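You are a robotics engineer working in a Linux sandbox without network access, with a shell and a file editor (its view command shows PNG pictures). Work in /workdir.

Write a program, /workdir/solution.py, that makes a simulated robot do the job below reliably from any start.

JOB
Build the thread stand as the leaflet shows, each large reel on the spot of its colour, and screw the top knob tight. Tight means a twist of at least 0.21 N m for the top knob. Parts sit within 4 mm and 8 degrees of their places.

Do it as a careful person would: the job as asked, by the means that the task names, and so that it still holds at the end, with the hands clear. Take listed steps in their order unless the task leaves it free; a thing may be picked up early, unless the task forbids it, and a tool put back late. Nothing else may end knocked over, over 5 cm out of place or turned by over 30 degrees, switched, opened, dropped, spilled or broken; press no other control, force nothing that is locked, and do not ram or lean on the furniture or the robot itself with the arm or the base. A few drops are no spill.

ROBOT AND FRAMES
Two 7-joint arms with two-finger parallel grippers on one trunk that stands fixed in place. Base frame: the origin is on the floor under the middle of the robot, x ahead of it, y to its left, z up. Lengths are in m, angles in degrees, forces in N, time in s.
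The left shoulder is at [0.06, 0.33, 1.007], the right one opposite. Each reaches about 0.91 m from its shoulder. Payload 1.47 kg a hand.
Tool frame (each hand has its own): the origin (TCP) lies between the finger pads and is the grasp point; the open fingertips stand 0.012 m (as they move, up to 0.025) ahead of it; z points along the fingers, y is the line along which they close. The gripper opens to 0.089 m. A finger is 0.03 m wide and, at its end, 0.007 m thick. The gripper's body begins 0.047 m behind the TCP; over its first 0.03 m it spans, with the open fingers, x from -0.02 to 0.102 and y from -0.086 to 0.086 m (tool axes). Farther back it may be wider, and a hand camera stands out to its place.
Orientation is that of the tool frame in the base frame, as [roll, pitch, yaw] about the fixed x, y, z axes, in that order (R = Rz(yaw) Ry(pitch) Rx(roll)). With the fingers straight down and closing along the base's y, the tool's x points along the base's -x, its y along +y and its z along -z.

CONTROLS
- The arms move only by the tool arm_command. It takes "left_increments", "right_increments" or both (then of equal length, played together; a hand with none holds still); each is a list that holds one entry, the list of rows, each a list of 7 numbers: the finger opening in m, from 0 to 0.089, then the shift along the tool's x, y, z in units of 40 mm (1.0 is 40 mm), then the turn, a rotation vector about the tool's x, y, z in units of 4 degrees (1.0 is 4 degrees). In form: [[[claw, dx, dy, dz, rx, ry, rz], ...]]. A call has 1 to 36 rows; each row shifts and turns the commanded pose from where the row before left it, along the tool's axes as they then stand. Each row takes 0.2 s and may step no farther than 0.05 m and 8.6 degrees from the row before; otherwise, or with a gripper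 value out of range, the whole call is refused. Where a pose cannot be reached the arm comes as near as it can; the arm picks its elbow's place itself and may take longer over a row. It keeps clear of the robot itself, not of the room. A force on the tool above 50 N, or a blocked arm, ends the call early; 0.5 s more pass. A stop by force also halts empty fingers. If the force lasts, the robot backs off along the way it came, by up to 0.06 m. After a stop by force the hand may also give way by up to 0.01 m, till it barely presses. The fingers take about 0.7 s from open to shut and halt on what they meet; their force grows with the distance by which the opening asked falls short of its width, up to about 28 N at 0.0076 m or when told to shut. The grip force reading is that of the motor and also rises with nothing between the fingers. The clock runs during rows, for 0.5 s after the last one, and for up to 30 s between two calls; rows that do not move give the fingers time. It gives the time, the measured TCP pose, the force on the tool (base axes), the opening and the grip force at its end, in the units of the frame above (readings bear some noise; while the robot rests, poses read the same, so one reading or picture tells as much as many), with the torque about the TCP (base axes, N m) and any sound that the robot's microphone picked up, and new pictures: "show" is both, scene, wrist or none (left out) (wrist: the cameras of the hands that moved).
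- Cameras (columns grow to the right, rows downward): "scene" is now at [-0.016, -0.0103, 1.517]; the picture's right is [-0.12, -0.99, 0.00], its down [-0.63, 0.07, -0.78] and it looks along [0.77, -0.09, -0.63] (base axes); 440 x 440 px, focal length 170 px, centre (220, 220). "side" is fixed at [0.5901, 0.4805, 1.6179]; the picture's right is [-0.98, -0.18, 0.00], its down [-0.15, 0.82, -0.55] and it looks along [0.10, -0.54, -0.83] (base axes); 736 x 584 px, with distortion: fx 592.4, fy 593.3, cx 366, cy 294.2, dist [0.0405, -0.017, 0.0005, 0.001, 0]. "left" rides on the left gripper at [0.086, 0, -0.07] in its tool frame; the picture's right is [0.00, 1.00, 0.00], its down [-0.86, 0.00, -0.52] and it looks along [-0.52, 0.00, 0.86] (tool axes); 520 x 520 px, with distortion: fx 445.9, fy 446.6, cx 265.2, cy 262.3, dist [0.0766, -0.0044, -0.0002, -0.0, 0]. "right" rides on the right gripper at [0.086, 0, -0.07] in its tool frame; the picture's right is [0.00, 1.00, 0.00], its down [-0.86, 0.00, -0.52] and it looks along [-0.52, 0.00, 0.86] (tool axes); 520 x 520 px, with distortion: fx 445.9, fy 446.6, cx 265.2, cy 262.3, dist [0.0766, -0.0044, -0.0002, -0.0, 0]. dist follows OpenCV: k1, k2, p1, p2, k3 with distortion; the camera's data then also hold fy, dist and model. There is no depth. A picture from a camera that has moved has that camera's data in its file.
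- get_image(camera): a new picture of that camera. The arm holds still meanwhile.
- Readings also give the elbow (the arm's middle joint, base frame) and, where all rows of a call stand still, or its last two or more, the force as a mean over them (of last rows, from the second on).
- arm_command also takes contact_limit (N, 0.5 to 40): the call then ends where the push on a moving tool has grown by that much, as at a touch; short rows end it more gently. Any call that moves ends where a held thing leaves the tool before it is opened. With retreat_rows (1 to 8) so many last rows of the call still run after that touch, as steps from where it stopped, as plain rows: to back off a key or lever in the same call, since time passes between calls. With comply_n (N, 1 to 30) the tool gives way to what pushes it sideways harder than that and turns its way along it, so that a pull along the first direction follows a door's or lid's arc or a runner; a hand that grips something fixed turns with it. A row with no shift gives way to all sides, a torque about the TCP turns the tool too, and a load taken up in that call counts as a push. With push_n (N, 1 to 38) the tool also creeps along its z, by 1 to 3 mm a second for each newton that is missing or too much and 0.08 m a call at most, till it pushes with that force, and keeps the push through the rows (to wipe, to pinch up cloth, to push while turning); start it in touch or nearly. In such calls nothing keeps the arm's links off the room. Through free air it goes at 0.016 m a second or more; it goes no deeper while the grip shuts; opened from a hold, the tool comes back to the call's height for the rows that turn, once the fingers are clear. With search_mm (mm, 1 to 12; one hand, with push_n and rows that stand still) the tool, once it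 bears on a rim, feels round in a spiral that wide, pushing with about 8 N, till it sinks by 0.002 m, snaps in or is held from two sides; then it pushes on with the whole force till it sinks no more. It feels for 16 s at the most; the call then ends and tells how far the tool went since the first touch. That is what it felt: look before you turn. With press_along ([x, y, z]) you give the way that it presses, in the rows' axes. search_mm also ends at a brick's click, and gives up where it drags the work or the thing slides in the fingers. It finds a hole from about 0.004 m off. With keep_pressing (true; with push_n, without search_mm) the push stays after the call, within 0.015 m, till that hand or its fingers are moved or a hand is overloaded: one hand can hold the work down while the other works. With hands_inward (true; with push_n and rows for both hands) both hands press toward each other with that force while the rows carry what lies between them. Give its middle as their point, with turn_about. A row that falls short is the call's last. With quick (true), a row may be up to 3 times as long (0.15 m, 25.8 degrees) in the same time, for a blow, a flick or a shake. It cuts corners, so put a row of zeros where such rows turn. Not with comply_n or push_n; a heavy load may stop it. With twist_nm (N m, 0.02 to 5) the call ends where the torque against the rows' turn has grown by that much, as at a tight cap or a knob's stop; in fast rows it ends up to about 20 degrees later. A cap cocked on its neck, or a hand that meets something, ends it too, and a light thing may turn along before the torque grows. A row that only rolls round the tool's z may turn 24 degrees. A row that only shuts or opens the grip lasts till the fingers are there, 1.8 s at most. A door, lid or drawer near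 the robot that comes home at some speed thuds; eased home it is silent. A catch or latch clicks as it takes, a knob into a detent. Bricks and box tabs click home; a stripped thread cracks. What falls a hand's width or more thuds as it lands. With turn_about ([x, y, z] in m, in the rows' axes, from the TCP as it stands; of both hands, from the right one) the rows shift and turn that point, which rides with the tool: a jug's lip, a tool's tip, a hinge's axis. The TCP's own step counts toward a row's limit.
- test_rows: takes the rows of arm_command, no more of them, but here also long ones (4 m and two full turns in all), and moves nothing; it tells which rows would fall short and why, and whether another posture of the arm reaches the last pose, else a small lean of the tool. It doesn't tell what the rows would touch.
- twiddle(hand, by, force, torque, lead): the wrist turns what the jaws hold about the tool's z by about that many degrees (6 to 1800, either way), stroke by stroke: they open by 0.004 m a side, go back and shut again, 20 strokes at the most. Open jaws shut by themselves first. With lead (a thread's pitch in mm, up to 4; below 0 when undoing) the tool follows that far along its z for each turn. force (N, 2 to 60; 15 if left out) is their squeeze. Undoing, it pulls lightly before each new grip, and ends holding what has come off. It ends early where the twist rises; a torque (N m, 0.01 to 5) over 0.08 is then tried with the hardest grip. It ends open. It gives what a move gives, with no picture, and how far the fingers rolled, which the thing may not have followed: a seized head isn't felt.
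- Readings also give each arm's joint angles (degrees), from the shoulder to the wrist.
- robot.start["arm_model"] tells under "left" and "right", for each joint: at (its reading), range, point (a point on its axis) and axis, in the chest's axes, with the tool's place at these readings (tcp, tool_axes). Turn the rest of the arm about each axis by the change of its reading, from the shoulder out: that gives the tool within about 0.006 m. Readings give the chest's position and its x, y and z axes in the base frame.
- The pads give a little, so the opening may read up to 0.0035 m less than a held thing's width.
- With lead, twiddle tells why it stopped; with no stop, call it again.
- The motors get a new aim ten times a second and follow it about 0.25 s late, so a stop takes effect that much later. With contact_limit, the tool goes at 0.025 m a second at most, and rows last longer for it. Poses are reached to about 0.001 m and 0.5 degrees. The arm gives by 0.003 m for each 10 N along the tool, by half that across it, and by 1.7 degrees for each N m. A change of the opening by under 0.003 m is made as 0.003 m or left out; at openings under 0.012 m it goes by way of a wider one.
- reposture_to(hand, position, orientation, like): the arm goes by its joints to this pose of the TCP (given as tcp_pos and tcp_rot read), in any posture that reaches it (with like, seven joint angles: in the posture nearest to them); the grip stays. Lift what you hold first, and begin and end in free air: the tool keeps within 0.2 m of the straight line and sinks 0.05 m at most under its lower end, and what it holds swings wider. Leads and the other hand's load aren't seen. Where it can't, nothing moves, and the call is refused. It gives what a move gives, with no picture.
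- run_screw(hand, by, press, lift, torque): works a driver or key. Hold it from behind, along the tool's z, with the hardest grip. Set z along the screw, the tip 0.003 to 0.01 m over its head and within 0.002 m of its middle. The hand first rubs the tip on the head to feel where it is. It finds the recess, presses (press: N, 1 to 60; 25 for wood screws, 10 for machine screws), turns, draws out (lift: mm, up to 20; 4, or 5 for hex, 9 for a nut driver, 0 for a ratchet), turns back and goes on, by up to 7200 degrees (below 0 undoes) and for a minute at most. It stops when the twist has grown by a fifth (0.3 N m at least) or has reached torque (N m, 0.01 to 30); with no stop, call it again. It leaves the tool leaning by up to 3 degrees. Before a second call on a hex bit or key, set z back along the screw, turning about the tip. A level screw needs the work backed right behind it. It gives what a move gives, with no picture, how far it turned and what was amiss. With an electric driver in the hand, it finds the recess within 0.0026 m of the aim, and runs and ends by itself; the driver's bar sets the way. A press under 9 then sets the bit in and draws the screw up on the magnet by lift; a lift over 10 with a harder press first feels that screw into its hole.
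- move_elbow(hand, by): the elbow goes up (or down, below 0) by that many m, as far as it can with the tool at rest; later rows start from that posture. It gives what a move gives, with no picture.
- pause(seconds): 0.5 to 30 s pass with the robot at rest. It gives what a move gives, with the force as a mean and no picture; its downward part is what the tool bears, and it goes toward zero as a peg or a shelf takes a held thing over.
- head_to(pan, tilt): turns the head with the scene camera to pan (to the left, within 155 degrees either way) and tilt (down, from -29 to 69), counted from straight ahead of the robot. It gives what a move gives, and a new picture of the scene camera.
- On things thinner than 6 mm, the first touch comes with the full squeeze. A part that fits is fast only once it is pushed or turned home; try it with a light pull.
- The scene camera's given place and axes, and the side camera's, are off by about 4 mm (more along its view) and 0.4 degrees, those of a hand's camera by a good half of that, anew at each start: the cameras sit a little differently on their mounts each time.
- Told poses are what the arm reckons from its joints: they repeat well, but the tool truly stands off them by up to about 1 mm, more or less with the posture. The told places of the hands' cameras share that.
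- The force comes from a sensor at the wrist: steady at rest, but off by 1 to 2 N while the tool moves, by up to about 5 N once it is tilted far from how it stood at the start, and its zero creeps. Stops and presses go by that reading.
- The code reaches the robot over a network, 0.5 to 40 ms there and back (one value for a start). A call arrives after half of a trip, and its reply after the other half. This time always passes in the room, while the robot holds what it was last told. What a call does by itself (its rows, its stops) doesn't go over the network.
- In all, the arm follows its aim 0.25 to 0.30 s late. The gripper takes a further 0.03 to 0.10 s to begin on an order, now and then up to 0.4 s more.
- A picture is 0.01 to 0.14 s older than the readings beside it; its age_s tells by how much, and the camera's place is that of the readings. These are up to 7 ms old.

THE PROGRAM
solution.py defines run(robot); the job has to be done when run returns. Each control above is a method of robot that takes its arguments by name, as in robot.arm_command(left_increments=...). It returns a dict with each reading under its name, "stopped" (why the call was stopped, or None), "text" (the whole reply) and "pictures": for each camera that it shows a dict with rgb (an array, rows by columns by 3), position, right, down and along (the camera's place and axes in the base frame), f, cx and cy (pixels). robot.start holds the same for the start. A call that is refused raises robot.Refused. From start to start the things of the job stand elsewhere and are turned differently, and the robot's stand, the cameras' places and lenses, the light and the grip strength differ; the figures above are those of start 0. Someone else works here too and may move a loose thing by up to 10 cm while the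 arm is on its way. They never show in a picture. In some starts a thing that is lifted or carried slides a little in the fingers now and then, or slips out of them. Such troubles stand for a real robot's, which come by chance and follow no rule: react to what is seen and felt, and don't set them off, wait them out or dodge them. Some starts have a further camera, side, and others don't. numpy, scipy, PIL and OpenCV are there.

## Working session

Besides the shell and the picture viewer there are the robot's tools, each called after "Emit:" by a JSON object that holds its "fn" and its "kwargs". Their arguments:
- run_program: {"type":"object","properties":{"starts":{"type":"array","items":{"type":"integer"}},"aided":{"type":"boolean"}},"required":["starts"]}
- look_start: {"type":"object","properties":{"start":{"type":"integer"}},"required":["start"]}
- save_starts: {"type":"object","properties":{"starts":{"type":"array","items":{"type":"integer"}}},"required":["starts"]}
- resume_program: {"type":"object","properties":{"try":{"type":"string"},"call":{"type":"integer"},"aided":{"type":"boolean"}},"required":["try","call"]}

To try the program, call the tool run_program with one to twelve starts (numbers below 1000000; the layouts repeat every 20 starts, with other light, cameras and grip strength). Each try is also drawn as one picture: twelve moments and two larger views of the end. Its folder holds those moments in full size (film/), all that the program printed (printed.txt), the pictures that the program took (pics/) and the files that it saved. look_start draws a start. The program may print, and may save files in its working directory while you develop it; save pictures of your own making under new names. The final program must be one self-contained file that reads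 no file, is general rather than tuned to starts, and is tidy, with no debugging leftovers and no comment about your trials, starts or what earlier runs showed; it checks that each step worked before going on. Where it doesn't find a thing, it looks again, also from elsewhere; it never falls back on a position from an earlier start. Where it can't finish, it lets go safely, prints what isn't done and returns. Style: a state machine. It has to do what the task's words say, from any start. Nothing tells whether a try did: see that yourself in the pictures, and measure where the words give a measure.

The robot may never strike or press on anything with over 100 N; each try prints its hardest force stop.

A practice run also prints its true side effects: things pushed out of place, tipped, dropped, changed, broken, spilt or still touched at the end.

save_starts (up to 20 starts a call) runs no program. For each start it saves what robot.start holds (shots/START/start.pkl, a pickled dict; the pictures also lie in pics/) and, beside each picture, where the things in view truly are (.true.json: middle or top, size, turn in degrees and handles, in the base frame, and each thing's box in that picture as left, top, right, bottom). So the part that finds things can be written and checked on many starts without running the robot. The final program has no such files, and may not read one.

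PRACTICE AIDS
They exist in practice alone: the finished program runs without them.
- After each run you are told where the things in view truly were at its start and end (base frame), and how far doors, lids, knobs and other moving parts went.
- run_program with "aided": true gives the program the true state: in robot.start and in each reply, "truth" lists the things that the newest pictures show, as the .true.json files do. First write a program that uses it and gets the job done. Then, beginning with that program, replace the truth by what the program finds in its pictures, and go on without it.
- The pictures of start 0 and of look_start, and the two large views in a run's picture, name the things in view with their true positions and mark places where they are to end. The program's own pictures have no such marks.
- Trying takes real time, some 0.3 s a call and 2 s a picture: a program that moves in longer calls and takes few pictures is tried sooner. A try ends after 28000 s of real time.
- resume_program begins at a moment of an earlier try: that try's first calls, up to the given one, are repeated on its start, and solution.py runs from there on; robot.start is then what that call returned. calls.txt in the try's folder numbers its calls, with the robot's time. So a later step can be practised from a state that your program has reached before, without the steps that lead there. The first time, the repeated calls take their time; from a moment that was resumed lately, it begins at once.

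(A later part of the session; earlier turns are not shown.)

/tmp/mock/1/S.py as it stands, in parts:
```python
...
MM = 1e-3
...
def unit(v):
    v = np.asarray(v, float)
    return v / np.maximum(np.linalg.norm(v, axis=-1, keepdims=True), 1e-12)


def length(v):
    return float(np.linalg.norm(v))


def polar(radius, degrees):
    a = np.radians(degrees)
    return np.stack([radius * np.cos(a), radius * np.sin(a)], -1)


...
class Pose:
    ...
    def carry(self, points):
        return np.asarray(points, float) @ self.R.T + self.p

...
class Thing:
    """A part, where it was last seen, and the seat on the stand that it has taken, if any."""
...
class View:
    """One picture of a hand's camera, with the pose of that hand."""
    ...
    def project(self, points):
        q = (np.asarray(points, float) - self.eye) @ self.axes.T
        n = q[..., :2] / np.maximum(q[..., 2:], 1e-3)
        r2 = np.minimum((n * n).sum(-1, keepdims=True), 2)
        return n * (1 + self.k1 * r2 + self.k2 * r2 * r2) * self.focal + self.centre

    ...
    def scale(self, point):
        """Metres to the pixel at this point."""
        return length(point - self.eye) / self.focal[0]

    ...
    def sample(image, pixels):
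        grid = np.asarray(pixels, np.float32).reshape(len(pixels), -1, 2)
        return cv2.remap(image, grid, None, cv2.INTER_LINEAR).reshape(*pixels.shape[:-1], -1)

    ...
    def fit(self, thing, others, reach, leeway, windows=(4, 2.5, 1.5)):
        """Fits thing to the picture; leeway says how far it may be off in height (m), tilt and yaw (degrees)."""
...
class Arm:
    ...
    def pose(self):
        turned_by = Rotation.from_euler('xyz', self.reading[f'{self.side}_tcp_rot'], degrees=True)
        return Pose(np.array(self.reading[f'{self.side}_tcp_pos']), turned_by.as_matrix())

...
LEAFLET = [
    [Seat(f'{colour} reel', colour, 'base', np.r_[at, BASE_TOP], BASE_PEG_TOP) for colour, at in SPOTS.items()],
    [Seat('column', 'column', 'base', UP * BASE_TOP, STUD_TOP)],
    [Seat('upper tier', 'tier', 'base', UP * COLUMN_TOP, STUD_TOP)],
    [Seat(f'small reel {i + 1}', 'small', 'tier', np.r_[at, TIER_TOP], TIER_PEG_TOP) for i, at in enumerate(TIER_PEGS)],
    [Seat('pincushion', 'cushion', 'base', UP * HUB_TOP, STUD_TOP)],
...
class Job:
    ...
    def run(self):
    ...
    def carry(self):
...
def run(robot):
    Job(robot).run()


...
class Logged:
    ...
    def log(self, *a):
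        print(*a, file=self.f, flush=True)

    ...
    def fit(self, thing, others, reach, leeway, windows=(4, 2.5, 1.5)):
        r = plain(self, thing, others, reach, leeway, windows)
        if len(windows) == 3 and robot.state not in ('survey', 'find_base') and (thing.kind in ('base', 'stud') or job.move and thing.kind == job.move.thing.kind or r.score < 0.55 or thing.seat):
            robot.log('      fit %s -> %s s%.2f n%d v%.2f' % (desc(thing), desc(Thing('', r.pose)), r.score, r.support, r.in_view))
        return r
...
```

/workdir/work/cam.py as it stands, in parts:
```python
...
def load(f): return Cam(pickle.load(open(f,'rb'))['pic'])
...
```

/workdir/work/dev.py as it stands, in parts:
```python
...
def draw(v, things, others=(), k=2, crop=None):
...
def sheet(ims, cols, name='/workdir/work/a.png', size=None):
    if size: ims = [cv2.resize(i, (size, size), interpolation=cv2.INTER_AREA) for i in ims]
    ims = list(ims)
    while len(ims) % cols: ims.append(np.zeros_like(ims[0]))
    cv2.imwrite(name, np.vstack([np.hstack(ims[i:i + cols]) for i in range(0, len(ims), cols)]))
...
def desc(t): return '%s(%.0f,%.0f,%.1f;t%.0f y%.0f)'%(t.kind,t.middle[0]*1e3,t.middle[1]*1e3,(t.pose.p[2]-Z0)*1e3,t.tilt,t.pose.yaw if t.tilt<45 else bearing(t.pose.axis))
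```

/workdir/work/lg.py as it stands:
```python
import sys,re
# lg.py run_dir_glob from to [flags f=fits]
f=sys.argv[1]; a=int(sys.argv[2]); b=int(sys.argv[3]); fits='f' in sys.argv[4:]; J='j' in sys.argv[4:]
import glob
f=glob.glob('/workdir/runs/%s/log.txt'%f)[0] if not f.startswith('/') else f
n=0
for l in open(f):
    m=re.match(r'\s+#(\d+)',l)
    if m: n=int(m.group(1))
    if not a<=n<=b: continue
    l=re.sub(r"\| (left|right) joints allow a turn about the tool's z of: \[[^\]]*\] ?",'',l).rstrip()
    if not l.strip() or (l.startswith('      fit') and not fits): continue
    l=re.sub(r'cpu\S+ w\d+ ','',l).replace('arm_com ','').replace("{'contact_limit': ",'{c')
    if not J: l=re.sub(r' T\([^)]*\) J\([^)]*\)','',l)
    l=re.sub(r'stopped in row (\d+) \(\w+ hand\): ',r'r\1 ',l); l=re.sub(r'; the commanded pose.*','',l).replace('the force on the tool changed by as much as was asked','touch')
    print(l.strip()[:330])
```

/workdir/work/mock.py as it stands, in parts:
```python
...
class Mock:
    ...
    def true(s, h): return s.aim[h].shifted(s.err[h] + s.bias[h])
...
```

```bash
cd /workdir; cat > work/kin.py <<'EOF'
import sys; sys.path.insert(0,'/workdir/work')
from dev import *
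import re
st=pickle.load(open('/workdir/shots/0/start.pkl','rb'))
class Chain:
    def __init__(s,side):
        m=st['arm_model'][side]; c=np.array(st['chest position'])
        s.at=np.array(m['at']); s.point=np.array(m['point'])+c; s.axis=unit(m['axis']); s.tool=Pose(np.array(m['tcp'])+c,Rotation.from_matrix(np.array(m['tool_axes']).T).as_matrix()); s.range=np.array(m['range'])
    def fk(s,q):
        T=Pose(np.zeros(3)); P=[];A=[]
        Rs=Rotation.from_rotvec(s.axis*(q-s.at)[:,None],degrees=True).as_matrix()
        for p,a,R in zip(s.point,s.axis,Rs):
            P.append(T.carry(p)); A.append(T.R@a); T=T@Pose(p-R@p,R)
        T=T@s.tool; P=np.array(P);A=np.array(A)
        return T,np.c_[np.cross(A,T.p-P),A].T,P
    def track(s,q,poses,W=np.ones(7)):
        q=np.array(q,float)
        for G in poses:
            for _ in range(3):
                T,J,_=s.fk(q); e=np.r_[G.p-T.p,Rotation.from_matrix(G.R@T.R.T).as_rotvec()]
                q=q+np.degrees(W*(J.T@np.linalg.solve((J*W)@J.T+1e-6*np.eye(6),e)))
        return q
C={h:Chain(h) for h in('left','right')}
def calls(f):
    last={}; state=''
    for l in open(f):
        if l.startswith('=='): state=l.split()[1]
        m=re.match(r'\s+#(\d+) t\S+ cpu\S+ w\S+ (\S+) (\w) n(\d+) (.*)-> p\((.*?)\) r\((.*?)\) .*J\((.*?)\)',l)
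        if m:
            h='left' if m[3]=='l' else 'right'; f3=lambda s:np.array(eval(s),float)
            cur=(Pose(f3(m[6])*1e-3,Rotation.from_euler('xyz',f3(m[7]),degrees=True).as_matrix()),f3(m[8]))
            if h in last: yield state,int(m[1]),m[2],h,int(m[4]),m[5],last[h],cur
            last[h]=cur
def line(a,b,n):
    rv=Rotation.from_matrix(b.R@a.R.T).as_rotvec()
    return [Pose(a.p+(b.p-a.p)*k/n,Rotation.from_rotvec(rv*k/n).as_matrix()@a.R) for k in range(1,n+1)]
if __name__=='__main__':
  np.set_printoptions(linewidth=200,suppress=True,precision=0)
  for f in ['runs/008_start10/log.txt','runs/008_start15/log.txt']:
    for state,n,name,h,rows,opt,(A,qa),(B,qb) in calls(f):
        d=length(B.p-A.p)
        if name=='arm_com' and d>0.04 and (state in('lower','draw') or state=='survey' and n<40):
            q=C[h].track(qa,line(A,B,20)); T,J,_=C[h].fk(qb); N=np.linalg.svd(J)[2][-1]
            print(state,n,h[0],rows,'d%.0f'%(d*1e3),qa,'->',qb,'res',qb-q,'fkerr %.0f'%(1e3*length(T.p-B.p)))
EOF
python3 work/kin.py
```

```text
survey 10 l 7 d65 [  1.  34.  33.  83. -28.  30.  12.] -> [  1.  32.  36.  70. -21.  52.   6.] res [ 1. -1. -1.  1.  1. -1.  0.] fkerr 9
survey 13 l 13 d238 [  1.  32.  36.  70. -21.  52.   6.] -> [-18.   3.  28. 104.  -9.  42.  14.] res [ 2. -0. -1. -0.  1. -0. -1.] fkerr 11
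survey 16 l 15 d292 [-18.   3.  28. 104.  -9.  42.  14.] -> [-23. -36.   1. 139.  16.  49. -29.] res [-1.  0.  1.  0.  1. -0. -1.] fkerr 4
survey 18 r 15 d292 [-30. -36.   6. 138.  20.  51. -33.] -> [-28.   3.  38. 105. -10.  42.  15.] res [ 2. -1. -2.  0.  0. -0.  0.] fkerr 4
survey 21 r 15 d292 [-28.   3.  38. 105. -10.  42.  15.] -> [-30. -36.   6. 138.  20.  51. -33.] res [-0.  0.  0. -0. -0.  1.  0.] fkerr 3
survey 23 l 16 d331 [-23. -36.   1. 139.  16.  49. -29.] -> [-17. -13.  35. 120.   8.  40.   1.] res [ 1.  0. -1.  0. -0. -0.  1.] fkerr 8
survey 26 l 16 d331 [-17. -13.  35. 120.   8.  40.   1.] -> [-24. -36.   1. 139.  16.  49. -30.] res [-1.  0.  1.  0.  0. -0. -1.] fkerr 5
survey 28 r 16 d330 [-30. -36.   6. 138.  20.  51. -33.] -> [-27. -15.  44. 119.  12.  41.  -3.] res [-1.  0.  0. -0. -0. -0. -0.] fkerr 6
survey 31 r 16 d330 [-27. -15.  44. 119.  12.  41.  -3.] -> [-30. -36.   6. 138.  21.  50. -34.] res [ 0.  0. -0. -0.  0. -0. -0.] fkerr 4
survey 33 l 9 d124 [-24. -36.   1. 139.  16.  49. -30.] -> [-22. -17.  12. 125.  13.  41. -18.] res [ 1. -0.  0. -0. -1. -0.  0.] fkerr 7
draw 54 r 16 d143 [   4.   49.   26.   80. -105.   29.  101.] -> [   4.   28.   28.  112. -114.   34.  124.] res [ 0.  0. -0. -0. -0. -0.  1.] fkerr 3
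lower 75 l 11 d49 [-12.  50.  40.  96. -48.   3.   7.] -> [ -7.  54.  32.  94. -49.  -3.   9.] res [ 0. -0. -1.  0.  0.  0. -0.] fkerr 4
lower 95 r 36 d173 [  4.  12.  22. 117.   4.   4.  -9.] -> [ 13.  33.  13. 121.   0. -21. -10.] res [ 0. -0. -0.  0. -1. -0.  0.] fkerr 4
lower 111 r 21 d97 [ 90.  34. -67. 114.  22.  11.  19.] -> [ 78.  40. -51. 116.  26.  -2.  18.] res [-0. -0. -0. -0.  0.  0. -0.] fkerr 5
lower 131 l 10 d42 [-98. -30. 134. 110.  83.   8. -60.] -> [-102.  -34.  139.  107.   99.    6.  -76.] res [-0.  1.  1. -0. -1. -1. -1.] fkerr 6
lower 155 r 14 d60 [ 165.  -42. -112.   90.  107.  -38. -132.] -> [ 165.  -43. -116.  100.   90.  -32. -114.] res [-4. -4.  6.  0. -4. -4.  0.] fkerr 4
survey 10 l 7 d67 [  1.  32.  33.  84. -27.  29.  12.] -> [  1.  32.  36.  70. -21.  52.   5.] res [ 1.  0. -0. -0.  0.  0. -0.] fkerr 7
survey 13 l 13 d238 [  1.  32.  36.  70. -21.  52.   5.] -> [-18.   3.  28. 105.  -9.  42.  14.] res [ 2.  0. -1. -0.  0.  0.  0.] fkerr 6
survey 16 l 15 d292 [-18.   3.  28. 105.  -9.  42.  14.] -> [-24. -36.   1. 138.  16.  50. -30.] res [-2.  0.  1. -0.  1.  1. -1.] fkerr 4
survey 18 r 15 d293 [-30. -36.   6. 138.  20.  51. -33.] -> [-28.   4.  38. 104. -10.  42.  15.] res [ 2.  0. -2. -1.  1. -0. -0.] fkerr 5
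survey 21 r 15 d292 [-28.   4.  38. 104. -10.  42.  15.] -> [-30. -36.   6. 138.  20.  51. -33.] res [-0. -0. -0.  0. -0.  0.  0.] fkerr 3
survey 23 l 16 d330 [-24. -36.   1. 138.  16.  50. -30.] -> [-17. -14.  36. 120.   8.  40.   0.] res [ 1. -0. -1.  0. -1. -0. -0.] fkerr 4
survey 26 l 16 d330 [-17. -14.  36. 120.   8.  40.   0.] -> [-23. -36.   1. 138.  16.  49. -30.] res [ 0.  0.  0. -1.  0. -0. -0.] fkerr 6
survey 28 r 16 d331 [-30. -36.   6. 138.  20.  51. -33.] -> [-27. -15.  44. 119.  12.  41.  -3.] res [-1.  0.  0. -0. -0. -0. -0.] fkerr 6
draw 107 r 16 d145 [ 60.  64. -53.  78.  50.  17.   4.] -> [ 82.  44. -53. 116.  53.   0.  -3.] res [-0. -0.  0.  1. -2.  0.  3.] fkerr 5
lower 159 l 11 d50 [-16.  58.  51.  90. -24.  13. -33.] -> [-14.  62.  48.  90. -25.   9. -34.] res [-0. -1. -1.  1.  0.  0. -0.] fkerr 6
lower 182 r 36 d173 [ 170.  -38. -116.   87.  103.  -48. -116.] -> [ 170.  -53. -121.  107.   63.  -47.  -78.] res [-5. -6.  8. -1. -1. -5. -5.] fkerr 2
lower 199 r 21 d98 [ 175.  -58. -101.   82.   76.  -75.  -98.] -> [ 174.  -64. -107.   92.   66.  -72.  -85.] res [-0.  1. -0.  0. -0.  0. -0.] fkerr 7
lower 215 r 10 d44 [ 148.  -56.  -90.  114.   76.  -50. -109.] -> [ 149.  -60.  -95.  119.   65.  -50. -101.] res [ 0. -0. -0.  0. -0.  1.  1.] fkerr 6
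lower 232 r 14 d59 [ 154.  -56.  -93.   96.   88.  -50. -127.] -> [ 154.  -58.  -98.  103.   77.  -46. -116.] res [ 0.  1. -0. -0. -0.  0.  1.] fkerr 5
```

```bash
cd /workdir; for s in 9 10 11 12 13 15; do echo "--- $s"; grep -B4 "SETBACK" runs/008_start$s/log.txt | grep -vE "joints allow|^--|pic |  fit" | sed -E 's/cpu[^ ]+ w[0-9]+ arm_com //; s/ T\([^)]*\)//; s/; the commanded.*//' | awk '/cannot go that way/{exit} {print}' | cut -c1-215 | grep -B2 SETBACK | grep -v "^--"; done
```

```text
--- 9
   #28 t58 r n23  -> p(790.0,-49.3,931.2) r(-179.8,-47.0,-0.2) gap26.0 F(-3.4,-5.0,2.9) J(-1,48,36,77,-80,36,74) 
   #29 t60 r n2  -> p(790.8,-49.4,931.0) r(179.4,-46.8,0.4) gap26.8 F(-7.0,-5.0,1.1) J(-1,48,36,76,-80,36,73) 
   SETBACK the right hand did not arrive
== carry t222 right cushion(684.2,-385.6,750.5;t0.1 y0) pitch47 -> pincushion cushion(661.6,-45.1,885.9;t0.0 y0)
   #129 t229 r n28  -> p(671.9,-97.3,956.8) r(-178.2,-46.2,25.8) gap54.0 F(-1.3,6.4,3.4) J(167,-20,-148,120,-20,-2,6) STOP stopped in row 28 (right hand): the arm was blocked
   SETBACK the right hand met something on its way
   #132 t234 r n13  -> p(702.5,-220.0,787.5) r(-178.9,-45.8,42.4) gap54.0 F(-3.9,-3.4,7.2) J(137,-58,-131,112,-35,-2,-29) 
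   #133 t235 r n2  -> p(704.3,-197.6,787.1) r(-179.7,-46.8,44.6) gap54.0 F(-0.3,-2.6,0.0) J(139,-58,-132,110,-35,-3,-29) 
   SETBACK the right hand did not arrive
   SETBACK the stand is not where it was
--- 10
   #43 t83 r n2  -> p(791.9,-52.0,928.8) r(-180.0,-46.7,0.4) gap27.3 F(-6.9,-3.2,3.3) J(-1,48,36,76,-80,35,73) 
   #44 t84 r n2  -> p(794.9,-50.9,930.9) r(179.8,-47.0,0.4) gap27.3 F(-5.5,-2.3,-0.2) J(-1,49,36,76,-80,36,72) 
   SETBACK the right hand did not arrive
   #54 t98 r n16  -> p(649.5,-49.2,882.0) r(180.0,-56.7,0.2) gap12.0 F(3.1,-2.1,0.5) J(4,28,28,112,-114,34,124) 
   #55 t99 r n2  -> p(644.4,-43.5,885.0) r(179.9,-56.7,1.0) gap12.0 F(0.8,-1.1,-5.4) J(4,27,29,113,-113,34,123) 
   SETBACK the right hand did not arrive
--- 11
   #30 t62 r n16  -> p(648.8,-52.3,883.4) r(179.9,-47.1,-0.1) gap12.0 F(3.9,0.3,-0.7) J(15,25,13,110,-90,23,105) 
   #31 t63 r n2  -> p(645.3,-48.5,886.7) r(-179.7,-47.2,0.2) gap12.0 F(0.2,0.4,-7.1) J(15,25,13,110,-90,23,105) 
   SETBACK the right hand did not arrive
--- 12
   #29 t64 r n23  -> p(793.1,-46.0,933.4) r(-179.7,-47.4,0.0) gap27.2 F(-4.4,0.5,3.1) J(-1,49,36,76,-80,36,73) 
   #30 t65 r n2  -> p(793.2,-46.0,933.2) r(-179.8,-47.1,0.4) gap27.6 F(-4.1,3.0,3.9) J(-1,49,36,76,-80,36,72) 
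   SETBACK the right hand did not arrive
== carry t260 right cushion(684.0,-386.3,750.3;t0.1 y-0) pitch47 -> pincushion cushion(661.2,-48.0,885.1;t0.0 y-6)
   #139 t267 r n28  -> p(691.0,-147.0,956.3) r(-178.5,-44.8,22.2) gap52.4 F(-0.9,1.5,0.4) J(162,-21,-147,118,-17,0,3) STOP stopped in row 28 (right hand): the arm was blocked
   SETBACK the right hand met something on its way
   SETBACK the stand is not where it was
--- 13
   #44 t87 r n2  -> p(792.3,-47.1,932.7) r(-180.0,-46.9,-0.8) gap27.3 F(-4.1,0.7,3.3) J(-1,49,37,75,-81,38,74) 
   #45 t88 r n2  -> p(792.1,-47.3,932.7) r(-179.5,-46.6,-1.3) gap27.3 F(-3.2,3.1,3.8) J(-1,49,37,75,-80,38,73) 
   SETBACK the right hand did not arrive
   #57 t107 l n2  -> p(793.3,-48.4,932.3) r(-179.8,-47.0,-1.1) gap27.3 F(-6.3,3.2,0.7) J(11,61,42,57,-83,47,69) 
   #58 t108 l n9 {'contact_limit': 4} -> p(793.2,-47.9,929.9) r(180.0,-47.3,-0.7) gap28.3 F(-6.0,3.9,2.0) J(11,61,41,57,-83,47,70) STOP stopped in row 3 (left hand): the force on the tool changed by as much as was a
   SETBACK the fingers met something above the base
   SETBACK the stand is not where it was
== carry t365 left knob(624.9,281.1,749.7;t0.0 y-0) pitch57 ->  knob(630.5,-191.5,748.8;t0.0 y0)
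   #220 t367 l n36  -> p(617.0,219.2,841.6) r(-179.8,-57.0,-0.1) gap0.0 F(-0.3,0.4,1.1) J(-109,-50,117,141,-14,-44,56) STOP stopped in row 7 (left hand): the held thing left the tool
   SETBACK the knob slipped out of the left hand
--- 15
== approach t204 right base(800.1,-49.3,748.5;t0.0 y-0) pitch47 ->  base(655.1,-69.3,748.5;t0.0 y-0)
   #97 t211 r n25  -> p(792.9,-49.6,937.3) r(179.4,-47.1,0.2) gap25.2 F(-3.3,-3.2,2.4) J(62,59,-56,79,47,21,3) STOP stopped in row 25 (right hand): the held thing left the tool
   SETBACK the right hand met something on its way
   #107 t224 r n16  -> p(649.1,-67.0,884.3) r(179.8,-46.9,-0.6) gap12.1 F(2.2,1.0,1.2) J(82,44,-53,116,53,-0,-3) 
   #108 t225 r n2  -> p(645.7,-70.6,885.4) r(-179.8,-46.3,-1.4) gap12.1 F(-0.7,0.0,-4.4) J(83,43,-54,117,53,0,-3) 
   SETBACK the right hand did not arrive
```

```bash
cd /workdir; cat >> work/dev.py <<'EOF'
def loadp(run, n):
    f = glob.glob('/workdir/runs/%s/p%04d_*.pkl' % (run, n))[0] if not run.startswith('/') else glob.glob('%s/p%04d_*.pkl' % (run, n))[0]
    d = pickle.load(open(f, 'rb')); r = d['read']; P = d['pic']; h = d['side']; P['rgb'] = cv2.imdecode(P['png'], 1)
    v = View(P, Pose(np.array(r[h + '_tcp_pos']), Rotation.from_euler('xyz', r[h + '_tcp_rot'], degrees=True).as_matrix()), r[h + '_finger_gap'], d['mount'])
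    v.rgb = P['rgb']; v.state = d['state']; v.mount = d['mount']; v.side = h; v.gap = r[h + '_finger_gap']; v.n = n
    seats = {s.name: s for step in LEAFLET for s in step}
    v.things = [Thing(k, Pose(p, R), seats.get(s)) for k, p, R, s, held in d['things']]
    v.held = next((t for t, q in zip(v.things, d['things']) if q[4]), None)
    return v
def pics(run, state=''):
    return [int(f.split('/')[-1][1:5]) for f in sorted(glob.glob('/workdir/runs/%s/p[0-9]*_%s*.pkl' % (run, state)))]
EOF
cat > work/sh.py <<'EOF'
# sh.py cols size run:n[:d] ...   (d = draw the believed things)
import sys; sys.path.insert(0,'/workdir/work')
from dev import *
ims=[]
for a in sys.argv[3:]:
    p=a.split(':'); v=loadp(p[0],int(p[1])); im=draw(v,v.things if len(p)>2 else [])
    cv2.putText(im,a+' '+v.state,(10,40),0,1.2,(0,255,255),2); ims.append(im)
sheet(ims,int(sys.argv[1]),size=int(sys.argv[2]))
EOF
python3 work/sh.py 2 450 008_start0:31 008_start0:37
```

```text
(no output)
```

View /workdir/work/a.png

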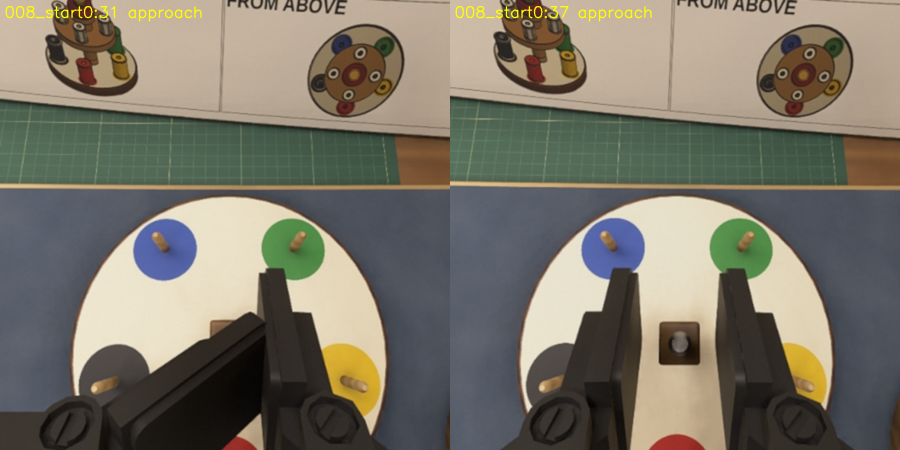

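```bash
cd /workdir; cat > work/st.py <<'EOF'
import sys,re,glob
# per placement: number of looks, nudges, searches, first-descent shortfall, search displacement
for f in sorted(glob.glob('/workdir/runs/%s_start*/log.txt'%sys.argv[1])):
    out=[]; cur=None; state=''
    for l in open(f):
        if l.startswith('=='):
            state=l.split()[1]
            if state=='align':
                m=re.search(r'(\w+) (\w+)\(.*pitch(-?\d+) -> (.*?) ?\w+\(',l); cur={'k':m[2][:4]+('' if m[4] else '_'),'look':0,'nud':0,'s':[], 'h':m[1][0]}; out.append(cur)
        elif cur and state=='align':
            cur['look']+=' pic ' in l; cur['nud']+='arm_com' in l
        elif cur and state=='lower':
            m=re.search(r'first touch: \[(.*?)\]',l)
            if m: cur['s'].append(','.join('%.1f'%(float(x)*1e3) for x in m[1].split(',')))
    print(f.split('/')[-2][4:],' '.join('%s:%s%d/%d%s'%(c['k'],c['h'],c['look'],c['nud'],''.join('[%s]'%s for s in c['s'])) for c in out))
EOF
python3 work/st.py 008; python3 work/lg.py 008_start10 66 160 f | grep -E "^== (align|grasp|release|lower)|fit (blue|column|tier|small|cushion|stud)|touch" | cut -c1-150 | head -90
```

```text
start0 blue:l1/3 colu:r1/1[0.3,0.4,-0.1] tier:r1/3 smal:l1/1 cush:r1/3 knob_:l1/0 knob_:r1/0 knob_:r1/1 knob_:r1/1 knob_:r1/1 knob_:r1/1 knob_:r1/1 knob_:r1/0 knob_:r1/2 knob_:r1/1 knob_:r1/1 knob_:r1/1 knob_:r1/2 knob_:r1/0 knob_:r1/2 knob_:r1/1 knob_:r1/1 knob_:r1/1
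start10 blue:l1/1 colu:r1/2 tier:r1/3 smal:l1/3 cush:r2/6 knob_:l1/0 knob_:r1/0
start11 blue:l1/3 colu:r1/2 tier:r1/3 smal:l1/3 cush:r1/3 knob_:l1/1 knob_:r1/1 knob_:l1/0
start12 blue:l1/1 colu:r1/3 tier:r1/3[0.3,-0.7,-0.3] smal:l2/6[-1.2,4.5,-2.7] cush_:r2/1 cush:r1/0 cush_:r1/0
start13 blue:l1/3 colu:r1/0 colu_:r2/1 colu:r1/3[0.7,0.5,-0.6] tier:r1/3 smal:l1/3 cush:r1/1 knob_:l1/1 knob_:r1/0
start14 
start15 blue:l1/2 colu:r1/4 tier:r1/3 smal:r1/2 cush:r1/3 knob_:l1/1 knob:r2/6
start9 blue:l1/1 colu:r1/1 tier:r1/3 smal:l1/3 cush_:r2/1 cush:r1/0 cush_:r1/0
fit blue(711.3,282.5,748.0;t0.2 y0) -> (709.5,281.5,747.7;t0.2 y0) s0.96 n163 v1.00
== grasp t119 left blue(709.5,281.5,747.7;t0.2 y0) pitch47 -> blue reel blue(723.5,0.8,772.3;t0.0 y1)
== align t129 left blue(724.3,1.5,822.0;t0.6 y-45) pitch47 -> blue reel blue(723.5,0.8,772.3;t0.0 y1)
fit blue(724.3,1.5,822.0;t0.6 y-45) -> (723.6,1.7,823.1;t0.2 y-44) s0.94 n186 v1.00
== lower t130 left blue(723.5,1.6,822.0;t0.2 y-45) pitch47 -> blue reel blue(723.2,1.2,772.3;t0.0 y1)
#75 t133 l n11 {c4} -> p(718.6,6.4,823.5) r(-179.6,-47.0,-44.9) gap36.0 F(-0.5,0.3,-0.3) STOP r11 touch
== release t133 left blue(723.7,1.4,772.8;t0.2 y-44) pitch47 -> blue reel blue(723.2,1.2,772.3;t0.0 y1)
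fit blue(723.0,1.3,772.3;t0.0 y1) -> (724.0,1.3,772.2;t0.1 y1) s0.98 n162 v0.96
fit column(765.7,-371.0,748.6;t0.1 y0) -> (764.4,-370.1,749.3;t0.1 y-0) s0.91 n115 v1.00
== grasp t151 right column(764.4,-370.1,749.3;t0.1 y-0) pitch47 -> column column(662.1,-44.2,772.3;t0.0 y1)
== align t162 right column(662.9,-44.5,947.3;t0.2 y30) pitch47 -> column column(662.1,-44.2,772.3;t0.0 y1)
fit column(662.9,-44.5,947.3;t0.2 y30) -> (662.5,-44.3,947.1;t0.3 y30) s0.93 n124 v1.00
fit stud(662.3,-44.5,748.3;t0.0 y1) -> (661.8,-44.1,748.4;t0.0 y1) s1.00 n24 v1.00
== lower t164 right column(661.5,-43.7,946.2;t0.3 y30) pitch47 -> column column(661.8,-44.1,772.3;t0.0 y1)
#95 t172 r n36 {c4} -> p(656.2,-47.6,846.3) r(-179.8,-47.9,29.7) gap30.0 F(0.0,-0.7,0.3) STOP r36 touch
== release t172 right column(663.0,-43.3,773.1;t0.4 y30) pitch47 -> column column(661.8,-44.1,772.3;t0.0 y1)
fit column(662.0,-44.2,772.3;t0.0 y1) -> (662.7,-43.7,771.9;t0.0 y1) s1.00 n42 v0.34
fit tier(730.7,-255.7,748.9;t0.3 y-0) -> (729.3,-254.8,749.1;t0.2 y-0) s0.78 n132 v0.65
== grasp t179 right tier(729.3,-254.8,749.1;t0.2 y-0) pitch47 -> upper tier tier(662.0,-44.2,847.3;t0.0 y1)
== align t188 right tier(661.9,-43.4,946.2;t0.1 y1) pitch47 -> upper tier tier(662.0,-44.2,847.3;t0.0 y1)
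fit tier(661.9,-43.4,946.2;t0.1 y1) -> (662.0,-43.2,946.6;t0.3 y1) s0.88 n276 v0.76
fit stud(662.0,-44.2,748.3;t0.0 y1) -> (661.7,-43.8,748.3;t0.0 y1) s1.00 n26 v1.00
== lower t191 right tier(661.7,-43.9,945.9;t0.2 y1) pitch47 -> upper tier tier(661.7,-43.8,847.3;t0.0 y1)
#111 t196 r n21 {c4} -> p(655.2,-43.8,894.0) r(-179.9,-47.5,1.2) gap33.3 F(0.6,-0.6,0.2) STOP r21 touch
== release t196 right tier(662.0,-43.5,848.5;t0.2 y1) pitch47 -> upper tier tier(661.7,-43.8,847.3;t0.0 y1)
fit tier(661.7,-43.1,847.3;t0.0 y1) -> (662.0,-43.7,847.4;t0.0 y1) s0.94 n100 v0.41
fit tier(662.0,-43.7,847.3;t0.0 y1) -> (662.0,-43.7,847.5;t0.1 y1) s0.94 n99 v0.41
fit small(605.2,-265.8,748.1;t0.2 y0) -> (605.6,-264.1,748.0;t0.2 y0) s0.92 n119 v1.00
fit small(605.9,-326.5,748.2;t0.1 y-0) -> (605.7,-324.1,748.1;t0.1 y-0) s0.86 n180 v1.00
fit small(605.3,-206.0,748.0;t0.1 y0) -> (605.4,-204.2,747.9;t0.1 y0) s0.94 n156 v1.00
== grasp t214 left small(605.4,-204.2,747.9;t0.1 y0) pitch47 -> small reel 3 small(615.0,-44.8,862.3;t0.0 y1)
== align t222 left small(614.4,-44.1,904.5;t0.1 y15) pitch47 -> small reel 3 small(615.0,-44.8,862.3;t0.0 y1)
fit small(614.4,-44.1,904.5;t0.1 y15) -> (613.9,-43.6,905.7;t0.6 y15) s0.67 n117 v0.99
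fit small(614.4,-44.1,904.5;t0.1 y15) -> (614.0,-43.5,902.8;t1.1 y15) s0.71 n102 v0.99
fit small(614.4,-44.1,898.5;t0.1 y15) -> (614.0,-43.5,901.9;t1.2 y15) s0.70 n104 v1.00
fit small(614.4,-44.1,892.5;t0.1 y15) -> (614.4,-43.5,893.0;t2.5 y15) s0.64 n98 v1.00
fit small(610.8,-42.1,904.7;t7.0 y15) -> (611.2,-42.0,902.9;t6.8 y15) s0.67 n119 v1.00
fit small(610.8,-42.1,898.7;t7.0 y15) -> (611.4,-42.4,902.5;t6.2 y15) s0.68 n120 v1.00
fit small(610.8,-42.1,892.7;t7.0 y15) -> (612.9,-42.7,892.9;t5.5 y15) s0.62 n103 v0.98
fit small(617.9,-46.2,904.8;t7.0 y15) -> (617.7,-44.1,903.5;t5.8 y15) s0.69 n114 v0.99
fit small(617.9,-46.2,898.8;t7.0 y15) -> (617.7,-45.2,901.8;t5.9 y15) s0.62 n108 v1.00
fit small(617.9,-46.2,892.8;t7.0 y15) -> (619.3,-46.1,893.7;t7.5 y15) s0.61 n103 v0.99
fit small(606.8,-39.8,905.6;t15.0 y16) -> (606.9,-40.0,906.8;t15.1 y16) s0.41 n109 v1.00
fit small(606.8,-39.8,899.6;t15.0 y16) -> (608.4,-40.3,897.9;t14.3 y16) s0.41 n93 v1.00
fit small(606.8,-39.8,893.6;t15.0 y16) -> (608.6,-40.5,897.1;t13.9 y16) s0.46 n103 v0.99
fit small(621.9,-48.5,905.7;t15.0 y16) -> (622.5,-47.9,907.2;t16.2 y16) s0.42 n107 v1.00
fit small(621.9,-48.5,899.7;t15.0 y16) -> (623.8,-47.6,898.2;t16.0 y16) s0.41 n90 v1.00
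fit small(621.9,-48.5,893.7;t15.0 y16) -> (622.0,-48.4,896.4;t13.7 y15) s0.39 n80 v1.00
fit tier(663.2,-41.5,847.3;t0.0 y1) -> (662.9,-41.7,848.8;t0.1 y1) s0.82 n272 v0.91
== lower t226 left small(615.3,-42.6,905.8;t0.1 y15) pitch47 -> small reel 3 small(615.9,-42.6,862.3;t0.0 y1)
#131 t228 l n10 {c4} -> p(609.1,-39.7,903.0) r(179.7,-47.6,-29.9) gap27.9 F(-0.6,0.3,-0.3) STOP r10 touch
== release t228 left small(615.4,-43.2,863.9;t0.1 y15) pitch47 -> small reel 3 small(615.9,-42.6,862.3;t0.0 y1)
fit tier(662.9,-41.7,847.3;t0.0 y1) -> (663.0,-42.0,848.4;t0.1 y1) s0.83 n281 v0.94
fit small(616.0,-43.1,862.3;t0.0 y1) -> (616.4,-43.6,861.1;t0.0 y1) s0.90 n146 v0.95
fit cushion(685.4,-386.6,748.2;t0.2 y-0) -> (684.4,-385.2,750.0;t0.3 y0) s0.96 n377 v1.00
== grasp t242 right cushion(684.4,-385.2,750.0;t0.3 y0) pitch47 -> pincushion cushion(663.1,-42.0,885.3;t0.0 y1)
== align t254 right cushion(664.1,-42.6,946.5;t0.4 y30) pitch47 -> pincushion cushion(663.1,-42.0,885.3;t0.0 y1)
fit cushion(664.1,-42.6,946.5;t0.4 y30) -> (664.5,-42.3,945.9;t0.3 y30) s0.92 n317 v0.96
fit tier(662.4,-44.0,847.3;t0.0 y1) -> (662.2,-44.1,848.6;t0.0 y1) s0.77 n55 v0.27
fit stud(662.2,-44.1,748.3;t0.0 y1) -> (661.7,-44.4,748.4;t0.0 y1) s1.00 n26 v1.00
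fit cushion(661.0,-45.2,946.4;t0.3 y30) -> (660.7,-44.8,946.4;t0.4 y30) s0.95 n329 v0.96
fit tier(662.3,-44.0,847.3;t0.0 y1) -> (662.3,-43.6,848.4;t0.0 y1) s0.83 n85 v0.35
fit stud(662.4,-43.6,748.3;t0.0 y1) -> (661.8,-44.0,748.4;t0.0 y1) s1.00 n24 v1.00
== lower t260 right cushion(662.0,-45.0,946.6;t0.4 y30) pitch47 -> pincushion cushion(661.8,-44.0,885.3;t0.0 y1)
#155 t263 r n14 {c4} -> p(655.6,-48.6,918.4) r(-179.9,-46.6,29.7) gap54.0 F(0.4,-0.2,0.6) STOP r14 touch
== release t263 right cushion(662.2,-44.3,886.2;t0.4 y30) pitch47 -> pincushion cushion(661.8,-44.0,885.3;t0.0 y1)
fit tier(661.7,-44.0,847.3;t0.0 y1) -> (661.9,-43.7,848.8;t0.1 y1) s0.80 n202 v0.66
fit cushion(662.0,-43.7,885.3;t0.0 y1) -> (662.0,-44.7,887.2;t0.3 y1) s0.96 n390 v0.98
```

```bash
cd /workdir; cat > work/t9.py <<'EOF'
import sys; sys.path.insert(0,'/workdir/work')
from dev import *
ims=[]
for run,kind in (('008_start10','small'),('008_start12','small'),('008_start15','knob')):
    for n in pics(run,'align'):
        v=loadp(run,n)
        if v.held.kind==kind and (kind!='knob' or v.held.pose.p[2]>.9):
            oth=[t for t in v.things if t is not v.held]
            f=v.fit(v.held,oth,3*MM,(3*MM,2,4)); print(run,n,desc(v.held),desc(Thing(kind,f.pose)),f.score)
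            ims.append(draw(v,[Thing(kind,f.pose)],oth,k=4,crop=(v.project(v.held.middle),85))); break
sheet(ims,3,size=500)
EOF
python3 work/t9.py; python3 work/lg.py 008_start15 322 334 f | grep -E "fit knob|==" | cut -c1-120 | head -30
```

```text
008_start10 127 small(614,-44,155.8;t0 y15) small(614,-44,157.0;t1 y15) 0.6682279550584937
008_start12 115 small(614,-45,155.9;t0 y15) small(614,-46,154.4;t1 y15) 0.6738335018363766
008_start15 330 knob(661,-69,198.1;t0 y-45) knob(661,-70,197.8;t1 y-45) 0.5888291466062012
fit knob(611.5,68.5,750.0;t0.1 y-0) -> (610.5,68.0,747.7;t0.1 y0) s0.89 n134 v1.00
== grasp t585 right knob(610.5,68.0,747.7;t0.1 y0) pitch0 -> top knob knob(660.7,-68.9,921.5;t0.0 y-1)
== carry t590 right knob(610.8,67.9,747.7;t0.1 y0) pitch0 -> top knob knob(660.7,-68.9,921.5;t0.0 y-1)
== align t594 right knob(661.2,-69.0,946.8;t0.2 y-45) pitch0 -> top knob knob(660.7,-68.9,921.5;t0.0 y-1)
fit knob(661.2,-69.0,946.8;t0.2 y-45) -> (660.8,-69.5,946.5;t0.7 y-45) s0.59 n71 v1.00
fit knob(661.2,-69.0,946.8;t0.2 y-45) -> (660.9,-69.5,946.6;t0.9 y-45) s0.59 n72 v1.00
fit knob(661.2,-69.0,940.8;t0.2 y-45) -> (654.9,-73.2,942.0;t4.6 y-45) s0.62 n63 v1.00
fit knob(661.2,-69.0,934.8;t0.2 y-45) -> (667.2,-66.4,935.0;t0.9 y-45) s0.31 n42 v1.00
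fit knob(659.1,-70.2,947.0;t7.1 y-45) -> (656.5,-70.7,945.8;t6.9 y-45) s0.46 n51 v1.00
fit knob(659.1,-70.2,941.0;t7.1 y-45) -> (654.5,-73.1,941.9;t5.4 y-45) s0.64 n66 v1.00
fit knob(659.1,-70.2,935.0;t7.1 y-45) -> (666.2,-66.3,935.8;t5.9 y-45) s0.21 n31 v1.00
fit knob(663.3,-67.8,946.9;t6.9 y-45) -> (663.3,-68.1,948.5;t3.0 y-45) s0.69 n84 v1.00
fit knob(663.3,-67.8,940.9;t6.9 y-45) -> (659.4,-70.4,941.5;t6.1 y-45) s0.44 n56 v0.98
fit knob(663.3,-67.8,934.9;t6.9 y-45) -> (667.1,-62.2,934.5;t9.0 y-45) s0.26 n35 v0.99
fit knob(656.7,-71.6,947.6;t15.1 y-46) -> (659.2,-70.2,948.0;t14.8 y-45) s0.45 n50 v1.00
fit knob(656.7,-71.6,941.6;t15.1 y-46) -> (653.2,-73.7,942.3;t14.6 y-46) s0.45 n43 v1.00
fit knob(656.7,-71.6,935.6;t15.1 y-46) -> (654.7,-71.3,935.4;t15.4 y-46) s0.27 n28 v0.99
fit knob(665.6,-66.4,947.4;t14.9 y-46) -> (661.9,-68.9,946.8;t14.5 y-46) s0.46 n49 v1.00
fit knob(665.6,-66.4,941.4;t14.9 y-46) -> (671.3,-61.4,941.4;t15.2 y-46) s0.27 n34 v1.00
fit knob(665.6,-66.4,935.4;t14.9 y-46) -> (667.2,-63.3,934.8;t15.5 y-46) s0.28 n34 v0.95
fit knob(662.0,-69.0,946.5;t0.1 y-45) -> (662.2,-69.3,946.6;t0.5 y-45) s0.65 n78 v1.00
fit knob(662.0,-69.0,946.5;t0.1 y-45) -> (662.3,-69.3,946.7;t0.7 y-45) s0.63 n76 v1.00
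fit knob(662.0,-69.0,940.5;t0.1 y-45) -> (654.9,-73.3,940.8;t0.4 y-45) s0.41 n44 v1.00
fit knob(662.0,-69.0,934.5;t0.1 y-45) -> (667.6,-65.2,934.8;t1.3 y-45) s0.37 n49 v1.00
fit knob(660.0,-70.1,946.6;t7.0 y-45) -> (661.3,-69.4,947.1;t6.8 y-45) s0.45 n52 v1.00
fit knob(660.0,-70.1,940.6;t7.0 y-45) -> (654.0,-73.9,941.2;t7.6 y-45) s0.64 n68 v1.00
fit knob(660.0,-70.1,934.6;t7.0 y-45) -> (665.3,-64.7,933.9;t6.2 y-45) s0.21 n29 v1.00
fit knob(663.9,-67.9,946.8;t7.0 y-45) -> (663.1,-68.3,947.5;t4.2 y-45) s0.52 n65 v1.00
fit knob(663.9,-67.9,940.8;t7.0 y-45) -> (658.4,-71.1,940.5;t3.4 y-45) s0.48 n63 v1.00
fit knob(663.9,-67.9,934.8;t7.0 y-45) -> (667.3,-62.6,933.2;t8.9 y-45) s0.29 n40 v0.99
```

View /workdir/work/a.png

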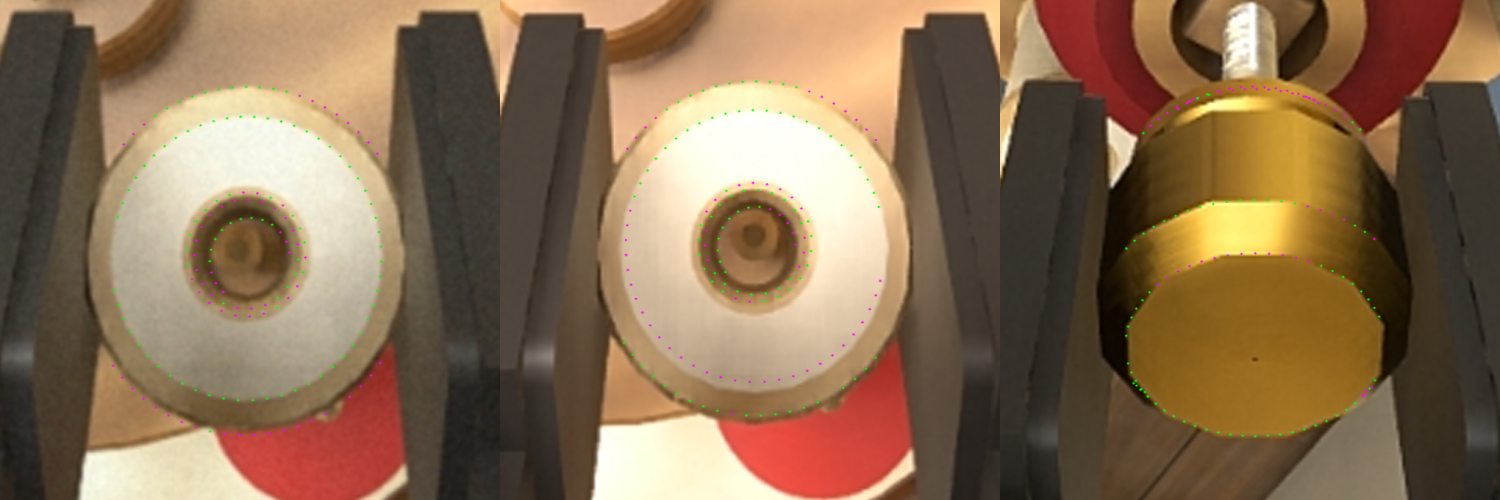

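```bash
cd /workdir; python3 - <<'EOF'
import json
d=json.load(open('shots/0/pics/000_side.true.json')) if __import__('os').path.exists('shots/0/pics/000_side.true.json') else None
import glob
f=glob.glob('shots/0/**/*side*.true.json',recursive=True)[0]; d=json.load(open(f))
L=d if isinstance(d,list) else d.get('things',d)
for t in L: print({k:v for k,v in t.items() if k in('name','size')})
EOF
cat > work/t10.py <<'EOF'
import sys; sys.path.insert(0,'/workdir/work')
from dev import *
from scipy.signal import find_peaks
for kind in ('small','blue','column','cushion'):
  for run in ['008_start%d'%s for s in (0,9,10,11,12,13,15)][:7 if kind=='small' else 3]:
    for n in pics(run,'align'):
        v=loadp(run,n)
        if v.held.kind==kind:
            oth=[t for t in v.things if t is not v.held]
            f=v.fit(v.held,oth,3*MM,(.01*MM,.01,4)); sh=v.held.shape
            r=np.arange(2,sh.radius*1e3+2,.05); a=np.arange(0,360,3)
            pts=np.concatenate([polar(r[:,None]*MM,a[None]),np.full((len(r),len(a),1),sh.height)],-1)
            im=v.sample(v.image,v.project(f.pose.carry(pts))).mean(1)
            g=np.linalg.norm(np.gradient(im,axis=0),axis=1)*20; pk,_=find_peaks(g,height=12,distance=10)
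            print(kind,run[4:],'gap%.1f'%(v.gap*1e3),' '.join('%.2f(%.0f)'%(r[i],g[i]) for i in pk)); break
EOF
python3 work/t10.py
```

```text
{'name': 'red cotton reel', 'size': [0.036, 0.036, 0.05]}
{'name': 'yellow cotton reel', 'size': [0.036, 0.036, 0.05]}
{'name': 'green cotton reel', 'size': [0.036, 0.036, 0.05]}
{'name': 'blue cotton reel', 'size': [0.036, 0.036, 0.05]}
{'name': 'black cotton reel', 'size': [0.036, 0.036, 0.05]}
{'name': 'turned column', 'size': [0.03, 0.03, 0.075]}
{'name': 'upper tier', 'size': [0.131, 0.131, 0.046]}
{'name': 'small cream reel', 'size': [0.028, 0.028, 0.034]}
{'name': 'small cream reel', 'size': [0.028, 0.028, 0.034]}
{'name': 'small cream reel', 'size': [0.028, 0.028, 0.034]}
{'name': 'small cream reel', 'size': [0.028, 0.028, 0.034]}
{'name': 'red pincushion', 'size': [0.054, 0.054, 0.036]}
{'name': 'top knob', 'size': [0.028, 0.028, 0.022]}
small start0 gap28.0 2.95(50) 4.35(148) 5.05(103) 11.35(45) 11.85(52) 13.35(43) 13.85(58) 14.55(15)
small start9 gap28.1 3.00(75) 4.30(143) 4.90(118) 11.85(58) 13.10(49) 13.90(44)
small start10 gap27.9 2.10(23) 3.05(55) 3.85(91) 4.80(140) 5.45(97) 11.55(84) 13.35(87) 14.15(24)
small start11 gap28.0 2.10(20) 2.90(50) 4.30(169) 4.95(113) 11.35(47) 11.90(53) 13.45(70) 14.45(31)
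small start12 gap27.9 2.65(41) 3.40(18) 4.35(184) 4.95(112) 11.85(61) 13.50(98) 14.45(37)
small start13 gap28.1 2.90(66) 4.85(137) 11.50(67) 13.20(55) 13.75(45)
small start15 gap26.8 2.80(119) 4.25(196) 5.10(135) 11.35(54) 13.10(53) 13.85(74) 15.15(12)
blue start0 gap35.6 2.85(15) 3.85(81) 4.80(175) 5.55(233) 15.60(206) 17.50(117) 18.05(120) 19.05(12)
blue start9 gap36.0 2.20(23) 3.80(97) 4.75(178) 5.55(243) 15.50(208) 17.45(108) 18.00(104) 19.20(12)
blue start10 gap36.0 2.60(64) 3.85(118) 4.80(165) 5.60(232) 15.60(203) 17.55(112) 18.10(84)
column start0 gap30.0 2.55(63) 3.20(119) 5.35(494) 7.90(12) 9.10(274) 14.95(97) 16.05(34) 16.80(24)
column start9 gap30.0 2.75(28) 3.40(33) 4.55(102) 5.15(70) 5.95(67) 6.50(107) 7.65(13) 9.10(286) 15.05(87) 16.10(27)
column start10 gap30.0 2.80(118) 3.40(107) 5.35(437) 9.05(234) 14.95(98) 16.15(36) 16.80(25)
cushion start0 gap54.0 3.05(28) 4.45(32) 5.10(25) 6.90(86) 9.00(269) 13.35(268) 14.15(25) 17.55(29) 23.20(29) 23.85(134) 24.80(15) 25.30(14) 26.60(12) 27.65(19) 28.65(13)
cushion start9 gap54.0 7.65(97) 8.70(60) 9.50(204) 11.95(86) 12.65(41) 13.50(173) 14.15(25) 17.60(15) 20.55(29) 21.75(16) 22.40(12) 27.15(28)
cushion start10 gap54.0 2.20(60) 2.95(46) 5.40(15) 6.85(129) 9.00(302) 13.45(314) 14.20(30) 17.70(30) 23.40(36) 24.00(196) 25.00(31) 25.50(14) 26.15(23) 26.90(13) 27.75(23) 28.75(25)
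```

```bash
cd /workdir; cat > work/t11.py <<'EOF'
import sys; sys.path.insert(0,'/workdir/work')
from dev import *
ims=[]
for run,n in (('008_start15',324),('008_start15',330),('008_start15',351),('008_start0',None)):
    if n is None:
        n=[n for n in pics(run,'align') if loadp(run,n).held.kind=='knob'][0]
    n=min(pics(run),key=lambda m:abs(m-n)); v=loadp(run,n); k=[t for t in v.things if t.kind=='knob'][0]
    if n==351: k.pose=Pose(np.array([.6609,-.0688,.7485+.173]))
    print(n,v.state,desc(k))
    ims.append(draw(v,[k],[t for t in v.things if t is not k],k=5,crop=(v.project(k.middle),int(.021/v.scale(k.middle)))))
sheet(ims,4,size=420)
EOF
python3 work/t11.py
```

```text
324 approach knob(611,69,1.3;t0 y-0)
330 align knob(661,-69,198.1;t0 y-45)
351 screw knob(661,-69,172.8;t0 y0)
157 align knob(629,-191,11.1;t0 y-15)
```

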